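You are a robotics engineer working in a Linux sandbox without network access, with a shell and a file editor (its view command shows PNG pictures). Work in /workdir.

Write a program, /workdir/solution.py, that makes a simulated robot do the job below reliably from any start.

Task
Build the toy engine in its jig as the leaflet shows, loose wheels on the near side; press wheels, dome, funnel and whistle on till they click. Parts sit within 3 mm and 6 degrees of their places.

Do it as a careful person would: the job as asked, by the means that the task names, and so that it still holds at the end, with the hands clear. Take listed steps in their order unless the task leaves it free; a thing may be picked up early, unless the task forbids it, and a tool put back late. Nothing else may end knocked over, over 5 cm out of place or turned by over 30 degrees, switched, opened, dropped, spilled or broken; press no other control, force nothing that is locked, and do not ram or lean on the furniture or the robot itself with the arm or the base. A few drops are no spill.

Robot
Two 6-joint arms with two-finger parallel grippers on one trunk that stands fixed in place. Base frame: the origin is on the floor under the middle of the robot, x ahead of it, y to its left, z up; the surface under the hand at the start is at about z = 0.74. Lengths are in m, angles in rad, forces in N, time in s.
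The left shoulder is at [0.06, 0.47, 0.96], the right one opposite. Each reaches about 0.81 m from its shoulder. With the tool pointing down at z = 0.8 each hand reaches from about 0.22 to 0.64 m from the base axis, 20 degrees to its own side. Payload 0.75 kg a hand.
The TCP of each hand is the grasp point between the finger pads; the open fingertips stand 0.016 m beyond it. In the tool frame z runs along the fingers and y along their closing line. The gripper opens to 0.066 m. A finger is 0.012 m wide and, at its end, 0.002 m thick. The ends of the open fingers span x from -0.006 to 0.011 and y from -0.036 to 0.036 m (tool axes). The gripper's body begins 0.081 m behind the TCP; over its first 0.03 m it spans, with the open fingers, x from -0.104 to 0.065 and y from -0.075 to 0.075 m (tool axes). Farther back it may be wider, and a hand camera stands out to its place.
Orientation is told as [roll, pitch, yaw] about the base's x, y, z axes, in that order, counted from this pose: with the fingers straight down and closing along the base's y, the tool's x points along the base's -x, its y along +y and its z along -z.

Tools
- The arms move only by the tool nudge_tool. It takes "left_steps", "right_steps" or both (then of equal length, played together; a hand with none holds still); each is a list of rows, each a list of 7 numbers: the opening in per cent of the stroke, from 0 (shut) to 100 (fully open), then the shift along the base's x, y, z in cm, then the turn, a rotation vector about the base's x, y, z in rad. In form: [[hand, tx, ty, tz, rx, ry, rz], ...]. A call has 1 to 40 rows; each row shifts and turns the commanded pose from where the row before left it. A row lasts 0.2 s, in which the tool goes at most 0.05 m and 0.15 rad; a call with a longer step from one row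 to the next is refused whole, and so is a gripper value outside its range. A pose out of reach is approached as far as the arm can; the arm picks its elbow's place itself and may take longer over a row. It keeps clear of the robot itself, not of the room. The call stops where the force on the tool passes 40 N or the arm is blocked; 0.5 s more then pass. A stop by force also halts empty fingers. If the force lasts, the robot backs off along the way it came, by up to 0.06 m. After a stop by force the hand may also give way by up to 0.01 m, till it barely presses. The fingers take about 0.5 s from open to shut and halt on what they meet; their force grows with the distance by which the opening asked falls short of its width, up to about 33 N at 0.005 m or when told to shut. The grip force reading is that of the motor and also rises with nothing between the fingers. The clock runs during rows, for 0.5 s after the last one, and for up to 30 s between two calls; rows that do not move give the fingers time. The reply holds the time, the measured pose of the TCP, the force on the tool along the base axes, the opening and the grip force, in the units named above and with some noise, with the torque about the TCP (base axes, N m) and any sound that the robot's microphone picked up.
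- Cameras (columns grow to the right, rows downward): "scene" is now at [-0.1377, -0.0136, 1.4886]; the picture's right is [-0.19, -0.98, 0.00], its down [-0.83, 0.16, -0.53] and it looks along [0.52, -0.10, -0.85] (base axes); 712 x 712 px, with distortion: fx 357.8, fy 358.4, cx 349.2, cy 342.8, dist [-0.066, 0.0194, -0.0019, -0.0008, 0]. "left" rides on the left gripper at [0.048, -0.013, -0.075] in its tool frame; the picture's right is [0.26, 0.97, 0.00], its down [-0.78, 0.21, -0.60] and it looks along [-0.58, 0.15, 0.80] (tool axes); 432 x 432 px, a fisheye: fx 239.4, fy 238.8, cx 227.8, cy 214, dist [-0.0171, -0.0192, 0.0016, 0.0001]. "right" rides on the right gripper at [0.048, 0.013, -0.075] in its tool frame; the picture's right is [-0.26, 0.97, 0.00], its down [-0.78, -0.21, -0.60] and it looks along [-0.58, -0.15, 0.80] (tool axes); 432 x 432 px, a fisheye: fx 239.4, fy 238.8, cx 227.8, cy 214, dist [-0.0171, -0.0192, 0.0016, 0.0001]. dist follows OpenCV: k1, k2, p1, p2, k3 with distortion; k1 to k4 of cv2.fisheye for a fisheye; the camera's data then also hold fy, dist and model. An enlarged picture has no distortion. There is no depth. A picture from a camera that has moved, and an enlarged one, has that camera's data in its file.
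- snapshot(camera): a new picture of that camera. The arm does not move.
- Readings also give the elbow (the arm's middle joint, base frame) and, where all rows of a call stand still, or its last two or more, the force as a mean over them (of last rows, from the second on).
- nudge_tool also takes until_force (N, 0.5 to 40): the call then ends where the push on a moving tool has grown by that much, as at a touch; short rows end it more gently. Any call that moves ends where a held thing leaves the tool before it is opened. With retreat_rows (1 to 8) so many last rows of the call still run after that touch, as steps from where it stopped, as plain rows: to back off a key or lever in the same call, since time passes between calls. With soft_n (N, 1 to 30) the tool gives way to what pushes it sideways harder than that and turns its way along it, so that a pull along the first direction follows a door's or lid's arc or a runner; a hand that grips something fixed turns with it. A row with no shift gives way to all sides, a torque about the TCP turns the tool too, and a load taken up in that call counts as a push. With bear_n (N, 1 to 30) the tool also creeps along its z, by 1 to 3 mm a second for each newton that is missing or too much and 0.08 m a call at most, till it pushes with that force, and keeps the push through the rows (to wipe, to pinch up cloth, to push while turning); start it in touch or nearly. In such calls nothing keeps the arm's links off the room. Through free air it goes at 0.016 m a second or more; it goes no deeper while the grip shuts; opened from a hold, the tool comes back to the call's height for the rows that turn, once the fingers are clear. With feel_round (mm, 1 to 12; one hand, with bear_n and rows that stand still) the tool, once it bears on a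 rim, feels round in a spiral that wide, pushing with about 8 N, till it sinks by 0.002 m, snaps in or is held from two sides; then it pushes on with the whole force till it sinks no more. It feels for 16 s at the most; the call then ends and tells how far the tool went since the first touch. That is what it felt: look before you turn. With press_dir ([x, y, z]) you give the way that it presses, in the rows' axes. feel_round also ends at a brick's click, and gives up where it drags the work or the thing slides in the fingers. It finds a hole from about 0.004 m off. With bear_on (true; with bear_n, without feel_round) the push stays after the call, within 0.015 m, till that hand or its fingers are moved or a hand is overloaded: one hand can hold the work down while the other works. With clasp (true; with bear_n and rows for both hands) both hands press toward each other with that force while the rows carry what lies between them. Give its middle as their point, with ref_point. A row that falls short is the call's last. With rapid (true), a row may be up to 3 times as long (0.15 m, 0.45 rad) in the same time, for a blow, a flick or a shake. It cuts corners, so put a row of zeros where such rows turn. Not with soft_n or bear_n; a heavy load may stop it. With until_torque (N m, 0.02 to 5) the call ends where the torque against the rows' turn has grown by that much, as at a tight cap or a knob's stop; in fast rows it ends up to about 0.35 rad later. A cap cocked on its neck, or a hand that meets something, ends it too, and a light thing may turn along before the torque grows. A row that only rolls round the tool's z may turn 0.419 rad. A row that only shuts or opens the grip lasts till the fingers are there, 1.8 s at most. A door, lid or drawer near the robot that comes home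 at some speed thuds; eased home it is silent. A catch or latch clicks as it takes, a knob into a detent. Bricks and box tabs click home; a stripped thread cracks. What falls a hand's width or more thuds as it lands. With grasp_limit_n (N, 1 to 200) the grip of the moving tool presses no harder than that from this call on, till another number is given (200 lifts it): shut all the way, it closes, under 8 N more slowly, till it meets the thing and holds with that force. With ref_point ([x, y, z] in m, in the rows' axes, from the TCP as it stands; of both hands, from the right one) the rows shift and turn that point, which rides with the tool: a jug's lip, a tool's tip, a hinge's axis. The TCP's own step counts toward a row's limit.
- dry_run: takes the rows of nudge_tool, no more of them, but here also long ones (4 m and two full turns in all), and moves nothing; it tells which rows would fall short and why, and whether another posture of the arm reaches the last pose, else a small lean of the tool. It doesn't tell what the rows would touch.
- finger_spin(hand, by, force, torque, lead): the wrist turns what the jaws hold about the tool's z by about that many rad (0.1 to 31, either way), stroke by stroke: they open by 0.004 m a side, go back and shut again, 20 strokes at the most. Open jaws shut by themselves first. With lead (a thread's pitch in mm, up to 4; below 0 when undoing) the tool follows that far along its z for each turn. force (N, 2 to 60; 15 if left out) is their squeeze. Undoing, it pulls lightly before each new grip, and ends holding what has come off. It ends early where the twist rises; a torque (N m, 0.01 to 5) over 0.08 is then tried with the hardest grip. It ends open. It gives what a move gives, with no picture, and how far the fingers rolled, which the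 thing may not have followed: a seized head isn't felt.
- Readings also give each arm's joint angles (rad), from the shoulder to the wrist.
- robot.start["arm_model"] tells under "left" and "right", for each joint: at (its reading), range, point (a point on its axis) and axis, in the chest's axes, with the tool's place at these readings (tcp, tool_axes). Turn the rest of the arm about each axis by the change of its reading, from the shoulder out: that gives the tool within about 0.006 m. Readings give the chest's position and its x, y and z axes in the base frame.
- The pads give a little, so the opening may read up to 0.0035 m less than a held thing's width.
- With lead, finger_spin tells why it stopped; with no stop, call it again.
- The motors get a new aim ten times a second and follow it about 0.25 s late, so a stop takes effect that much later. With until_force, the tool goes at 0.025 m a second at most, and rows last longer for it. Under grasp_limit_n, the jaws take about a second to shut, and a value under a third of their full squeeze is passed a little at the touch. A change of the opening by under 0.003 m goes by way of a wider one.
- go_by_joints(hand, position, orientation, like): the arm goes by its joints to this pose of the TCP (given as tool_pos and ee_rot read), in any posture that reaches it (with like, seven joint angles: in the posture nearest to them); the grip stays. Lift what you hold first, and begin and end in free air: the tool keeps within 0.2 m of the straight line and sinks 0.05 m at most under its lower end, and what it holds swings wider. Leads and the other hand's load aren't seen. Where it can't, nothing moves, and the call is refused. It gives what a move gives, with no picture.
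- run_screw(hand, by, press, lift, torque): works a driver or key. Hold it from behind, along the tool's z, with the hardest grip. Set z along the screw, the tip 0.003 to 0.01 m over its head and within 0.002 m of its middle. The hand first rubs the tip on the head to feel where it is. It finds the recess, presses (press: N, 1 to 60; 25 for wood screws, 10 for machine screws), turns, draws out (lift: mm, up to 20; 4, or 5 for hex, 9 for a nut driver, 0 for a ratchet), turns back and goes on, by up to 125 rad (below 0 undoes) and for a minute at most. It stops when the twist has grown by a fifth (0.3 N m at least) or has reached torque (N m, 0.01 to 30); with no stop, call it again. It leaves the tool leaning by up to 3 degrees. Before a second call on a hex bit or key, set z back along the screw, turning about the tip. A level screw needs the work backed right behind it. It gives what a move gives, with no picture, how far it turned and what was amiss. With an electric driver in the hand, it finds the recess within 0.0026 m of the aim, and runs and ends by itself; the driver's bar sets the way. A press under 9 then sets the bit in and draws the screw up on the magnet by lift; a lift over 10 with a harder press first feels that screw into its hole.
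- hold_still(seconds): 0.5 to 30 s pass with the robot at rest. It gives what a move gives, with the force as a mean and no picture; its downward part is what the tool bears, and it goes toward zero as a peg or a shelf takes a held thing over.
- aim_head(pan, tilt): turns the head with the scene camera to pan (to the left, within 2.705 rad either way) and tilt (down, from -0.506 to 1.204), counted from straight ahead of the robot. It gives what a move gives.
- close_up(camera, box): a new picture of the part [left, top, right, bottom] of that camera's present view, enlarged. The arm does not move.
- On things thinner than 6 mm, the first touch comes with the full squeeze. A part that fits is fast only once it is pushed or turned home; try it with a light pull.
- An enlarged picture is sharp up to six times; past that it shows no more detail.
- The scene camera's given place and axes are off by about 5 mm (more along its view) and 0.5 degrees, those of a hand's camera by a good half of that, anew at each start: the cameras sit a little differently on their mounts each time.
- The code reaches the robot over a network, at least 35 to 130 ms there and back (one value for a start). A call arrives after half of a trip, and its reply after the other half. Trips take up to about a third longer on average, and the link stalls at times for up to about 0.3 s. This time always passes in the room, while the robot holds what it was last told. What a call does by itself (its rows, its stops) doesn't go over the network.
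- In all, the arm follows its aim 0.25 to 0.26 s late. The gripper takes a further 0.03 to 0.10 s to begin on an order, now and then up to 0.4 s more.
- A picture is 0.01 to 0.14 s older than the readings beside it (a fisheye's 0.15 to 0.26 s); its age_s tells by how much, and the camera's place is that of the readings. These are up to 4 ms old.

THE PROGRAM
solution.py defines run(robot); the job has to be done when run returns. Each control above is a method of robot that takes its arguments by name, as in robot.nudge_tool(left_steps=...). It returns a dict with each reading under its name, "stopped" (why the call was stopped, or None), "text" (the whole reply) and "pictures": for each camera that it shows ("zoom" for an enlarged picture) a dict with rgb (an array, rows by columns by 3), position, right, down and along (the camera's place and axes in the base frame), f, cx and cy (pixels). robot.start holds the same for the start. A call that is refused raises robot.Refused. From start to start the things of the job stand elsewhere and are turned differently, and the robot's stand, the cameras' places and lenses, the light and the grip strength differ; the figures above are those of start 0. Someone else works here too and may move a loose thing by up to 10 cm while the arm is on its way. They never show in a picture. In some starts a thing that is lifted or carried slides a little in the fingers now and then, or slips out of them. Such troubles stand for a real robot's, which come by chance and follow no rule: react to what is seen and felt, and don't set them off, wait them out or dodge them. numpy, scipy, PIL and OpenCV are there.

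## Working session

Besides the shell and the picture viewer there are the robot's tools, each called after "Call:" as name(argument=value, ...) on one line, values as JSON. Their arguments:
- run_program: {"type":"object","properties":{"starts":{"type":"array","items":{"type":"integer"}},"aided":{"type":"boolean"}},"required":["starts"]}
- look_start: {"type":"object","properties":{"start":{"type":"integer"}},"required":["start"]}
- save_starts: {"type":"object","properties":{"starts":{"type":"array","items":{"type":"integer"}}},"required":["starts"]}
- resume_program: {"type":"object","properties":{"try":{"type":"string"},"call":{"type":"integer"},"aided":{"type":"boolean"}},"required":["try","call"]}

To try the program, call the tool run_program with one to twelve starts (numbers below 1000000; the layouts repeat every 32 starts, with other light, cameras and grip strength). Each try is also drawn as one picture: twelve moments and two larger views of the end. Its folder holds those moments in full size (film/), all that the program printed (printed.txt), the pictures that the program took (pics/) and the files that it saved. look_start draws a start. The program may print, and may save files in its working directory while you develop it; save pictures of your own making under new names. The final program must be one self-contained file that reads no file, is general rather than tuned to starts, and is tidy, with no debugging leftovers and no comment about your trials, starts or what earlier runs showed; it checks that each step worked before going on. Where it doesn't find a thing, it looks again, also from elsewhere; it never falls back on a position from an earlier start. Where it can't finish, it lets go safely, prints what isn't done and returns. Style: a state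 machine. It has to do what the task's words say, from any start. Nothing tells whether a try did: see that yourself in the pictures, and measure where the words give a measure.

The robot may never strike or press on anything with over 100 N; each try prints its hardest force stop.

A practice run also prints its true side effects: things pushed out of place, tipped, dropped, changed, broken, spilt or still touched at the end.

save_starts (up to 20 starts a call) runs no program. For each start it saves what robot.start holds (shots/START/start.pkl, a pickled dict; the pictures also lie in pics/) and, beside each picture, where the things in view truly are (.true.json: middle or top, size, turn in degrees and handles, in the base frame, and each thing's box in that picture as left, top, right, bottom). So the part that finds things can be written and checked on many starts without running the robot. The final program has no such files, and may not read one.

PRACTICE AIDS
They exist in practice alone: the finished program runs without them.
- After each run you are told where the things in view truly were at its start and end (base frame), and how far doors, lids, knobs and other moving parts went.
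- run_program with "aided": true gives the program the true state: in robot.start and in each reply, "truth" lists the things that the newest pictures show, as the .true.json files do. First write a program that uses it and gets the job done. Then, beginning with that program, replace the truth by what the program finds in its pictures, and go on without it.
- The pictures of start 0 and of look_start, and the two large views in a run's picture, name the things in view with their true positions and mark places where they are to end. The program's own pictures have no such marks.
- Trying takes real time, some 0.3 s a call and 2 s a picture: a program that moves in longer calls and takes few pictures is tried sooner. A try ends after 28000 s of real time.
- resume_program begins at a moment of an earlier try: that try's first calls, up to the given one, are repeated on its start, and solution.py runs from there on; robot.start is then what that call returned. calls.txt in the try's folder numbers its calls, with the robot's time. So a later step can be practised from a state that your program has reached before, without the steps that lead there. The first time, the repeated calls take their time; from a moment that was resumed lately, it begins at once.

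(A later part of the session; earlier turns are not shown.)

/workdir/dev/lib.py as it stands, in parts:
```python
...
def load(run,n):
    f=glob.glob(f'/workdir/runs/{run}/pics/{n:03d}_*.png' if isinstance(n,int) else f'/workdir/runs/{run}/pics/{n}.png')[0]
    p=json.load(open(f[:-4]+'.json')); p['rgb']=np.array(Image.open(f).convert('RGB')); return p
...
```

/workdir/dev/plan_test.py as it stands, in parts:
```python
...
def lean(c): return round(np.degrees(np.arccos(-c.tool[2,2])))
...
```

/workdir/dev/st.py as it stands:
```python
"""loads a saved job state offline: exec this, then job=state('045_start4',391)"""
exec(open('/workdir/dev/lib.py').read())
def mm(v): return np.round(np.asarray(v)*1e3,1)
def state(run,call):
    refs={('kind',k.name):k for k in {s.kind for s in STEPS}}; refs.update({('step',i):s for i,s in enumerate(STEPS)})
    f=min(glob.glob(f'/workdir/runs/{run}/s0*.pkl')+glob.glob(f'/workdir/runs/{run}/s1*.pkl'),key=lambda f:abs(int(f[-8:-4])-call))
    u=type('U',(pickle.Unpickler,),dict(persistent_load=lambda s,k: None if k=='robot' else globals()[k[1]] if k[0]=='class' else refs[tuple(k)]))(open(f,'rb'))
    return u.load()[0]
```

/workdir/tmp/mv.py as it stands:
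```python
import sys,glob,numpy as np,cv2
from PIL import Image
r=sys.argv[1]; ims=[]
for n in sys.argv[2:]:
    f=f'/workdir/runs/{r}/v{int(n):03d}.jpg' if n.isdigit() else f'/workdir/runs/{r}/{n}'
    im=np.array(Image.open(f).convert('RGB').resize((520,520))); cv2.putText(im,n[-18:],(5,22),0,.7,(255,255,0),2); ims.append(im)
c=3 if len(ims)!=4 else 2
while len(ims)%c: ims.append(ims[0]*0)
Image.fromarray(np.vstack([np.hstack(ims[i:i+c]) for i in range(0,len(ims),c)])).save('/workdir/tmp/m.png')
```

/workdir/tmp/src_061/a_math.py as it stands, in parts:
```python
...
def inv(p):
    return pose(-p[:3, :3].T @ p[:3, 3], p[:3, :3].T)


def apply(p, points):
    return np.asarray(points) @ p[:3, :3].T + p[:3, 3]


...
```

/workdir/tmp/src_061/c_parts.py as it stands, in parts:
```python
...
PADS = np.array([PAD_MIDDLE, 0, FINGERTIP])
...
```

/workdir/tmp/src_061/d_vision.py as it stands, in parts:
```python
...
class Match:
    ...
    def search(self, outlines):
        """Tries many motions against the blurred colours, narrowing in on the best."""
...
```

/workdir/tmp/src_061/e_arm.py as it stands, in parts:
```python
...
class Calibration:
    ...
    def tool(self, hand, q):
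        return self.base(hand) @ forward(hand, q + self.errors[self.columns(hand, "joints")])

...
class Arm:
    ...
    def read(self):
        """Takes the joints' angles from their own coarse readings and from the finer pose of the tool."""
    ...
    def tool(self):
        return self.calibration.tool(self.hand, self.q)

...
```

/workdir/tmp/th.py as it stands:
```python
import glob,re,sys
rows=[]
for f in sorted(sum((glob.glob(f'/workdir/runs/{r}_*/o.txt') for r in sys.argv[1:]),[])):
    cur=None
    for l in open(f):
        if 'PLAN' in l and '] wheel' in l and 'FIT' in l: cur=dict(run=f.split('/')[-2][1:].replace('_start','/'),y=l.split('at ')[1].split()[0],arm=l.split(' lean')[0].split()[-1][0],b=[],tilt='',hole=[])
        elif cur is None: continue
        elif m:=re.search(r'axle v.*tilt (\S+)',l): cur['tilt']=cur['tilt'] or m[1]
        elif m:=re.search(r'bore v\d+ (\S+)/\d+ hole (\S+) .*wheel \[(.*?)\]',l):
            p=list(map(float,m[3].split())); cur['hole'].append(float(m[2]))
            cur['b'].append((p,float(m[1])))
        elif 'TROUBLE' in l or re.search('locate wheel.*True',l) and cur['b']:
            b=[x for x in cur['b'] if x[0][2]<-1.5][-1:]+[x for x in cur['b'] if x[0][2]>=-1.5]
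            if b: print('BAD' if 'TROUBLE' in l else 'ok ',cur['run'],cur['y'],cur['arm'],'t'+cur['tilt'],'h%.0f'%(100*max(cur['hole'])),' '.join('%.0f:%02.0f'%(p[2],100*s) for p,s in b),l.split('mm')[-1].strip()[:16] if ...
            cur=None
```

```bash
cd /workdir; for f in $(grep -l MISPLACE runs/061_*/o.txt); do echo "$f: $(awk '/MISPLACE/{f=1} f&&/PLAN/{exit} f' $f | grep -E 'MISPL|locate keeper|poke|gap 33|TROUBLE' | sed -E 's/np.float64//; s/ +/ /g; s/^ ?[0-9]+ //; s/ 0\. 0\. 0\. ?\]/]/; s/locate keeper v[0-9]+//; s/the keeper at -52 mm//' | tr '\n' ';' | cut -c1-330)"; done; echo; grep -E 'PRESS|squeeze|poke|TROUBLE' runs/061_start91/o.txt | sed 's/  */ /g' | cut -c1-100 | head -40 | tr '\n' ';'; echo; grep -h squeeze runs/06[01]_*/o.txt | awk '{print $3}' | sort | uniq -c
```

```text
runs/061_start104/o.txt: MISPLACE [-5. -0. -0.]; 0.99/23 True [-0.2 -3.7 6.4];gap 33.0 -> 33.0;poke  ('right', 36, (0.1));
runs/061_start43/o.txt: MISPLACE [-5. -0. -0.]; 0.90/20 True [-2.7 1. 1.6];
runs/061_start45/o.txt: MISPLACE [-5. -0. -0.]; 0.99/21 True [ 0.5 -1.5 4.3];gap 33.0 -> 33.4;poke  ('right', 36, (-0.2));
runs/061_start49/o.txt: MISPLACE [-5. -0. -0.]; 0.59/25 False [0. 0. 0.]; 0.57/29 False [0. 0. 0.];gap 33.0 -> 38.8;poke  ('right', 36, (0.4));
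runs/061_start50/o.txt: MISPLACE [5. 0. 0.]; 0.80/46 True [ 0.3 -0.4 5.8];gap 33.0 -> 33.3;poke  ('left', 37, (0.9));
runs/061_start65/o.txt: MISPLACE [5. 0. 0.]; 0.81/14 True [ 2.8 1.5 -1.4];
runs/061_start72/o.txt: MISPLACE [5. 0. 0.]; 0.49/22 False [0. 0. 0.]; 0.46/22 False [0. 0. 0.];gap 33.0 -> 38.8;poke  ('right', 36, (0.5));
runs/061_start89/o.txt: MISPLACE [-5. -0. -0.]; 0.91/23 True [ 1.2 -2.4 2.6];gap 33.0 -> 39.6;poke  ('right', 36, (0.6));
runs/061_start91/o.txt: MISPLACE [5. 0. 0.]; 0.97/22 True [ 0.6 -1.5 2.6];gap 33.0 -> 34.4;poke  ('right', 37, (0.4));

 846 PRESS call 588 real 1291; 869 poke the axle at +0 mm ('right', 36, np.float64(-3.7)); 912 squeeze False; 916 PRESS call 636 real 1373; 950 poke the axle at +0 mm ('right', 37, np.float64(-3.6)); 994 squeeze False; 999 TROUBLE the wheel at +0 mm does not go home;1034 PRESS call 717 real 1509;1061 poke the axle at +0 mm ('right', 36, np.float64(-2.8));1104 squeeze False;1108 TROUBLE the wheel at +0 mm does not go home;1146 PRESS call 791 real 1644;1170 poke the axle at +0 mm ('right', 36, np.float64(-2.5));1218 squeeze True;1222 PRESS call 837 real 1732;1242 poke the axle at +52 mm ('left', 36, np.float64(-2.0));1275 squeeze True;1279 PRESS call 878 real 1805;1304 poke the axle at -52 mm ('right', 24, np.float64(-1.8));1339 squeeze True;1400 PRESS call 960 real 1953;1452 poke the keeper at +52 mm ('left', 37, np.float64(0.8));1656 PRESS call 1182 real 2325;1690 poke the keeper at -52 mm ('right', 37, np.float64(0.4));
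      1 #1000
      1 #1001
      1 #1044
      1 #1045
      1 #1047
      1 #1585
      1 #1586
      1 #1587
      1 #1588
      1 #1589
      1 #1635
      1 #1636
      1 #1677
      1 #1679
      1 #1680
      1 #1681
      1 #1682
      1 #499
      1 #500
      1 #501
      1 #504
      1 #527
      1 #528
      1 #547
      1 #549
      1 #550
      1 #551
      1 #552
      1 #553
      1 #554
      1 #589
      1 #590
      2 #591
      1 #594
      1 #598
      1 #599
      1 #600
      1 #601
      1 #603
      1 #613
      1 #615
      1 #617
      1 #633
      2 #635
      2 #637
      2 #638
      1 #640
      2 #641
      1 #642
      1 #643
      1 #644
      1 #645
      1 #681
      1 #682
      1 #683
      1 #684
      1 #685
      1 #688
      2 #692
      2 #693
      1 #694
      1 #695
      2 #728
      3 #729
      2 #730
      2 #731
      1 #732
      1 #733
      1 #734
      1 #764
      1 #765
      1 #771
      1 #772
      1 #773
      1 #774
      2 #775
      1 #776
      1 #777
      1 #796
      1 #798
      1 #799
      1 #800
      1 #801
      1 #814
      1 #816
      2 #818
      1 #819
      1 #820
      1 #821
      1 #839
      1 #842
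      1 #863
      1 #864
      1 #865
      1 #866
      1 #867
      1 #868
      1 #884
      1 #889
      1 #953
      1 #954
      1 #996
      1 #997
      1 #999
      6 False
     69 True
```

```bash
cd /workdir; grep -E 'PLAN.*cab' runs/061_start{46,72}/o.txt | cut -c1-170; grep -A12 -m1 'FIT call 1123' runs/061_start46/o.txt | cut -c1-200 | tail -6; sed -n '1133,1140p' runs/061_start46/calls.txt | cut -c1-330; grep -h -A14 -E 'PLAN.*\] cab.*FIT' runs/06[01]_*/o.txt >/dev/null; python3 - <<'E'
import glob,re
for f in sorted(glob.glob('/workdir/runs/0[56][0156]_*/o.txt')):
    cur=None
    for l in open(f):
        if 'PLAN' in l: cur=l if '] cab' in l and 'FIT' in l else None; k=0
        elif cur and (' adv ' in l and 'end 88.5' in l or 'TROUBLE' in l):
            if 'TROUBLE' in l or float(l.split()[-1].strip(']') or l.split()[-2])>2: print(f.split('/')[-2],re.search(r'(left|right) lean.*cost \S+',cur)[0],l.strip()[-60:])
E
```

```text
runs/061_start46/o.txt:1314 PLAN s1109 [the cab at +78 mm] cab at [ 364. -536.] right lean 24>24 w 52.0 cost 0.3+0.5 FIT 0s
runs/061_start46/o.txt:1382 PLAN s1161 [the cab at +78 mm] cab at [ 348. -245.] right lean 24>24 w 52.0 cost 0.3+0.5 FIT 0s
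runs/061_start46/o.txt:1456 PLAN s1216 [the cab at +78 mm] cab at [ 348. -244.] right lean 24>24 w 52.0 cost 0.3+0.5 FIT 0s
runs/061_start72/o.txt:1851 PLAN s1396 [the cab at +78 mm] cab at [ 322. -406.] right lean 24>24 w 52.0 cost 0.3+0.5 FIT 0s
runs/061_start72/o.txt:1912 PLAN s1446 [the cab at +78 mm] cab at [ 515. -483.] right lean 24>24 w 52.0 cost 0.3+0.5 FIT 0s
1350 RECOVER call 1135 real 1924
1364   held v198 1.00 n 164 1.00  [ 0.2 -0.1  0.1  1.3  5.3  1.1] gap 51.1
1369   adv False n 5 end -1.5 miss [-0.2  1.2  0.2  2.8  6.1 -5.3] lag [ 0.  -1.4  3.4]
1372   gap 66.0 -> 66.4
1374   locate cab v199 1.00/124 True [-0.2 -1.7 -0.3 -0.  -0.  11.1]
1374 SURVEY call 1152 real 1960
1133 1347.7 s snapshot
1134 1348.8 s nudge_tool
1135 1349.6 s nudge_tool
1136 1350.4 s nudge_tool
1137 1352.0 s nudge_tool
1138 1360.4 s nudge_tool
1139 1362.6 s nudge_tool
1140 1363.7 s hold_still
050_start6 left lean 12>12 w 52.0 cost 0.1+0.2 s [ -1.3   0.7 -88.8   6.3  -2.6  -1.4] lag [ 1.1 -0.3  6.7]
055_start24 right lean 24>24 w 52.0 cost 0.3+0.6 OUBLE the cab has not come up in the fingers as it was taken
056_start29 right lean 24>24 w 52.0 cost 0.3+0.4 ng left the tool; the commanded pose is now the measured one
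056_start30 right lean 24>24 w 52.0 cost 0.3+0.4 miss [ -0.5  -0.6 -88.3  -2.    3.3  -1.7] lag [0.3 0.4 3. ]
056_start30 right lean 24>24 w 52.0 cost 0.3+0.4 miss [  0.6   0.2 -85.2  -1.2  -1.7   5.5] lag [0.3 0.6 2.6]
056_start57 left lean 12>12 w 52.0 cost 0.1+0.2 miss [ -0.4  -0.4 -87.6   1.4  -1.6  -1.7] lag [0.6 0.7 3.4]
056_start57 left lean 12>12 w 52.0 cost 0.1+0.2 1777 TROUBLE there is no way to fit the roof at +78 mm
056_start57 left lean 12>12 w 52.0 cost 0.1+0.2 1797 TROUBLE there is no way to fit the roof at +78 mm
056_start57 left lean 12>12 w 52.0 cost 0.1+0.2 1818 TROUBLE there is no way to fit the roof at +78 mm
056_start57 left lean 12>12 w 52.0 cost 0.1+0.2 1838 TROUBLE there is no way to fit the roof at +78 mm
056_start57 left lean 12>12 w 52.0 cost 0.1+0.2 1858 TROUBLE there is no way to fit the roof at +78 mm
056_start57 left lean 12>12 w 52.0 cost 0.1+0.2 1879 TROUBLE there is no way to fit the roof at +78 mm
056_start57 left lean 12>12 w 52.0 cost 0.1+0.2 1899 TROUBLE there is no way to fit the roof at +78 mm
056_start57 left lean 12>12 w 52.0 cost 0.1+0.2 1920 TROUBLE there is no way to fit the roof at +78 mm
056_start57 left lean 12>12 w 52.0 cost 0.1+0.2 1940 TROUBLE there is no way to fit the roof at +78 mm
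060_start33 left lean 30>30 w 52.0 cost 0.5+0.6 2024 TROUBLE the cab at +78 mm does not go in
060_start39 left lean 0>0 w 52.0 cost 0.0+0.1 s [ -1.5   1.2 -88.6   5.4   8.4   3.2] lag [ 1.4 -1.1  3.1]
061_start46 right lean 24>24 w 52.0 cost 0.3+0.5 1350 TROUBLE something holds the right hand up
061_start46 right lean 24>24 w 52.0 cost 0.3+0.5 miss [ -0.6  -0.4 -87.9  -0.7   2.5   3.9] lag [0.3 0.4 4.8]
061_start46 right lean 24>24 w 52.0 cost 0.3+0.5 1423 TROUBLE something holds the right hand up
061_start65 left lean 30>30 w 52.0 cost 0.5+0.6 s [  0.    0.6 -88.    4.6   5.8   4.7] lag [-0.  -0.7  5.9]
061_start72 right lean 24>24 w 52.0 cost 0.3+0.5 miss [  0.5  -0.7 -87.8   5.5   0.2  -3. ] lag [0.5 0.1 2.8]
061_start72 right lean 24>24 w 52.0 cost 0.3+0.5 1885 TROUBLE something holds the right hand up
```

```bash
cd /workdir; python3 tmp/mv.py 061_start46 197 211 ; grep -A16 'FIT call 12[23]' runs/061_start46/o.txt | cut -c1-150 | sed 's/  */ /g' | head -18; sed -n 1,150p src/e_arm.py | sed -n '/^def sag_and_friction/,/^class/p'; grep -n -E '^(COMPLIANCE|REVERSAL_DOUBTS|JOINT_RANGE|FRICTION)' -A1 src/e_arm.py
```

```text
1475 FIT call 1228 real 2108
1476 held v223 1.00 n 163 1.00 [ 0.1 -0.3 0.1 2.6 -6. 0. ] gap 51.6
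1489 engine v224 0.87/93 [ 0.8 -0.1 -0.8]
1489 held v224 1.00 n 163 1.00 [ 0.1 -0. -0. -0.2 1.5 0.8] gap 51.6
1491 engine v225 0.90/101 [ 0.9 -0.2 -0.8]
1491 held v225 1.00 n 163 1.00 [-0. 0. -0. -0.7 -0.4 0.3] gap 51.6
1492 adv True n 1 end 88.5 miss [ 0.4 -0.3 -88.5 2.3 -7.1 -3.2] lag [ 0.2 0.2 -0.7]
1492 settle n 0 [ 0.4 -0.3 -0.5 2.3 -7.1 -3.2]
1496 adv True n 4 end 81.0 miss [ 0.1 0.4 -81.4 3.5 1.8 -3.3] lag [-0.8 -0.1 -0.4]
1500 adv True n 5 end 46.5 miss [ 0.4 -0.2 -46.8 -2.2 0.9 3.6] lag [-1.6 0.6 1.5]
1500 settle n 0 [ 0.4 -0.2 -0.8 -2.2 0.9 3.6]
1503 adv True n 4 end 39.0 miss [ 0.6 -0.8 -38.9 -2.7 2.2 -3.8] lag [-1.4 0.8 0.5]
1509 adv True n 6 end 3.0 miss [ 0.5 -0.6 -3.1 -1.9 -1.2 8.1] lag [-1.6 1.5 3.7]
1512 adv False n 4 end -1.5 miss [ 0.1 -1.2 -0.4 -3.9 1.3 10.1] lag [-1.3 2. 7.1]
1515 gap 66.0 -> 65.9
1516 INSPECT call 1265 real 2225
1517 engine v226 0.87/226 [ 1. -0.2 -0.6]
def sag_and_friction(hand, q):
    """How far each joint hangs past its aim, and how far it trails its aim when it turns."""
    tool, points, axes = links(hand, q)
    centres = np.array([(points[1] + points[2]) / 2, (points[2] + points[4]) / 2, points[4] + 0.08 * tool[:3, 2]])
    weights = np.array([[0, 0, 0], [7.8, 5.9, 8.8], [0, 5.9, 8.8], [0, 0, 8.8], [0, 0, 8.8], [0, 0, 0]])
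    torques = np.einsum("jm,jmk,jk->j", weights, np.cross(centres - points[:, None], -Z), axes)
    return (torques * COMPLIANCE,
            np.array([2.3, 1.2, 4.5, 2.8, 2.5, 3.5]) * 1e-3 + np.abs(torques) * (0, 1.6e-3, 0, 0, 0, 0))


class Calibration:
5:JOINT_RANGE = np.array([(-1.75, 1.75), (-1.7, 1.21), (0.2, 3.0), (-2.2, 2.2), (0.13, 2.17), (-3.0, 3.0)]).T
6-JOINT_SIGNS = {"left": np.array([-1, 1, 1, -1, 1, -1]), "right": np.ones(6)}
7:COMPLIANCE = np.array([2.9, 2.9, 2.1, 4.0, 4.0, 4.0]) * 1e-3
8:REVERSAL_DOUBTS = np.array([3.0, 0.7, 1.5, 5.0, 5.0, 5.0]) * 1e-3
9-DOWN = np.diag([-1.0, 1.0, -1.0])
```

View /workdir/tmp/m.png

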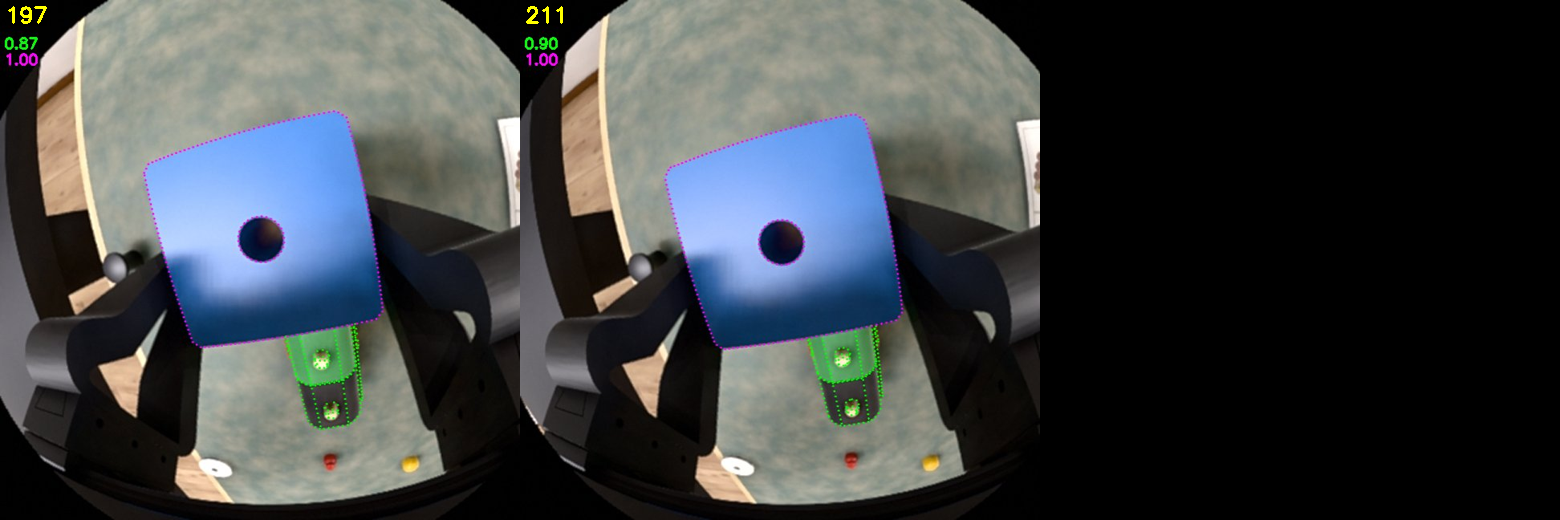

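```bash
cd /workdir; cat > tmp/hu2.py <<'E'
exec(open('/workdir/dev/st.py').read())
import re
for r in ('061_start46','061_start72','061_start48'):
    L=open(f'/workdir/runs/{r}/o.txt').read().splitlines()
    for i,l in enumerate(L):
        if 'TROUBLE something holds' in l:
            n=int(L[i+1].split()[3]); job=state(r,n); h=job.hands; a=h.out; J=inv(job.world.jig)
            p=apply(inv(h.load.hold),np.zeros(3)) if h.load else PADS
            print(r,n,'at',mm(apply(J@a.tool,p)),'goal',mm(apply(J@a.calibration.tool(a.hand,a.goal),p)),'q',a.q,'dq',mm(a.goal-a.q),a.sides,job.link.readings[a.hand+'_force'])
E
python3 tmp/hu2.py; grep -B14 -A3 'TROUBLE the wheel at +0 mm does not show' runs/061_start49/o.txt | cut -c1-170 | sed 's/  */ /g'
```

```text
061_start46 1135 at [  2.1  78.8 159.2] goal [  1.1  76.7 150.9] q [0.74 0.75 0.88 0.27 1.19 2.18] dq [ 0.7  5.8 13.3 -5.2 -7.  -0.5] [-1.  1. -1.  1.  1.  1.] [-2.2, -1.9, -0.4]
061_start46 1189 at [ -0.   77.2 151.5] goal [  1.7  78.4 159.7] q [0.74 0.75 0.9  0.28 1.18 2.18] dq [  2.   -5.8 -15.6  -7.8   8.    8.4] [-1. -1.  1.  1. -1. -1.] [4.9, 4.5, -4.0]
061_start72 1421 at [  0.6  77.4 147.7] goal [  1.4  78.3 155.6] q [0.82 0.76 0.88 0.33 1.2  2.34] dq [  1.1  -0.1 -26.   -5.2  21.7   3. ] [-1.  1.  1.  1. -1. -1.] [1.7, 2.4, -0.3]
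061_start48 1424 at [52.  -4.8 51.2] goal [47.2 -7.2 44.1] q [0.46 1.11 0.63 0.46 1.21 0.39] dq [-0.3  5.5 10.1  0.2  8.9 -1.6] [ 1.  1. -1. -1. -1. -1.] [-0.6, -0.8, 1.9]
 437 engine v61 0.86/219 [-0.4 0.1 0.5]
 437 held v61 1.00 n 38 1.00 [-0.1 -0. 0.3 -0.8 -1.9 -1. ] gap 40.7
 437 axle v62 0.81/406 True tip [-31.8 0.1 38.3] tilt 5.8
 440 settle n 1 [ 1.1 0.3 0.5 3.2 -1.9 -0.4]
 441 bore v64 0.51/144 hole 0.85 True True tip in wheel [ 0. -0.6 -10.3] in jig [-31.6 0.3 38.4]
 443 bore v66 0.57/146 hole 0.80 True True tip in wheel [-0.2 0.3 -6.5] in jig [-31.5 -0. 38.3]
 446 bore v68 0.53/153 hole 0.84 True True tip in wheel [ 0.6 -0.3 -2.6] in jig [-31.5 0. 38.2]
 448 bore v70 0.28/174 hole 0.82 True False tip in wheel [-0.5 -0.3 2. ] in jig [-31.5 0. 38.2]
 451 bore v72 0.40/199 hole 0.85 True True tip in wheel [0.6 0.6 7.4] in jig [-34.7 0.8 38.4]
 456 gap 55.7 -> 56.1
 457 INSPECT call 324 real 576
 458 engine v73 0.82/270 [0. 0. 0.3]
 458 locate wheel v73 0.17/36 False [0. 0. 0. 0. 0. 0.]
 458 locate wheel v73 0.18/41 False [0. 0. 0. 0. 0. 0.]
 458 TROUBLE the wheel at +0 mm does not show in its place
 458 RECOVER call 326 real 579
 458 SURVEY call 326 real 579
 468 engine v74 0.91/178 [-0.5 1.2 0.7]
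```

```bash
cd /workdir; python3 tmp/th.py 055 056 060 061 | grep '^ok' | awk '{split($NF,a,":"); print a[2], $0}' | sort -n | head -24 | cut -c1-100; python3 tmp/mv.py 061_start49 66 68 70 72 ; mv tmp/m.png tmp/m1.png; grep -B12 'TROUBLE the wheel at +0 mm does not show' runs/061_start48/o.txt | grep bore | cut -c1-140
```

```text
20 ok  55/16 +52 l t3.1 h86 -2:45 2:29 5:25 8:20 
24 ok  55/22 +52 r t4.0 h73 -3:53 2:22 5:33 7:21 8:24 
26 ok  60/59 +52 l t1.9 h76 -2:64 3:15 5:15 7:26 
27 ok  61/65 +0 l t3.4 h91 -2:53 6:44 8:27 
29 ok  60/36 -52 r t2.2 h97 -3:60 3:33 4:20 7:29 
31 ok  60/34 -52 l t3.4 h78 -2:51 2:33 5:25 7:31 
31 ok  60/8 -52 r t6.0 h89 -3:81 3:27 6:19 7:31 
32 ok  60/32 +52 r t2.3 h93 -4:46 -1:37 2:26 4:32 7:32 
34 ok  56/28 -52 r t2.8 h82 -2:64 2:26 5:25 7:34 
34 ok  56/57 -52 l t4.2 h82 -2:52 -1:48 2:20 4:23 6:29 8:34 
35 ok  56/28 +52 r t2.3 h92 -2:37 2:25 4:20 6:15 8:35 
35 ok  56/30 +52 l t5.6 h84 -2:56 2:31 5:21 7:35 
35 ok  60/8 +52 r t0.5 h85 -3:61 2:33 5:20 7:35 
38 ok  56/44 -52 l t4.6 h91 -2:63 2:25 5:31 8:38 
40 ok  55/17 -52 r t3.0 h74 -2:71 3:18 5:23 8:40 
40 ok  55/25 +0 l t2.1 h87 -2:63 0:33 8:40 
41 ok  55/20 +52 l t6.6 h85 -3:71 -1:32 -1:47 2:18 4:22 7:41 
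42 ok  55/21 -52 r t5.8 h84 -3:66 3:32 5:37 7:42 
42 ok  60/57 -52 l t6.3 h87 -2:77 1:38 4:26 7:25 8:42 
42 ok  61/91 -52 r t3.1 h86 -3:69 2:24 4:26 7:42 
43 ok  55/24 -52 r t2.4 h96 -3:66 3:24 7:44 7:43 
43 ok  55/26 -52 r t2.8 h89 -3:63 3:23 5:26 8:43 
43 ok  56/41 +0 r t3.5 h85 -2:55 2:24 4:23 7:21 7:43 
44 ok  55/18 +52 l t4.3 h79 -2:64 2:21 4:25 8:44 
 977   bore v141 0.39/128 hole 0.76 True False tip in wheel [-0.2 -0.6 -9.8] in jig [-32.1  -0.   37. ]
 979   bore v143 0.50/154 hole 0.76 True True tip in wheel [-0.7  0.5 -6. ] in jig [-31.9   0.   37.2]
 981   bore v145 0.41/151 hole 0.74 True True tip in wheel [ 0.4 -0.  -3. ] in jig [-31.9   0.1  37.3]
 984   bore v147 0.38/205 hole 0.79 True False tip in wheel [ 1.4 -1.2  2.2] in jig [-31.9   0.1  37.3]
 986   bore v149 0.28/195 hole 0.75 True False tip in wheel [ 0.2 -0.4  4.3] in jig [-31.9   0.1  37.3]
 988   bore v151 0.33/195 hole 0.73 True False tip in wheel [0.2 0.7 7.1] in jig [-31.9   0.1  37.3]
```

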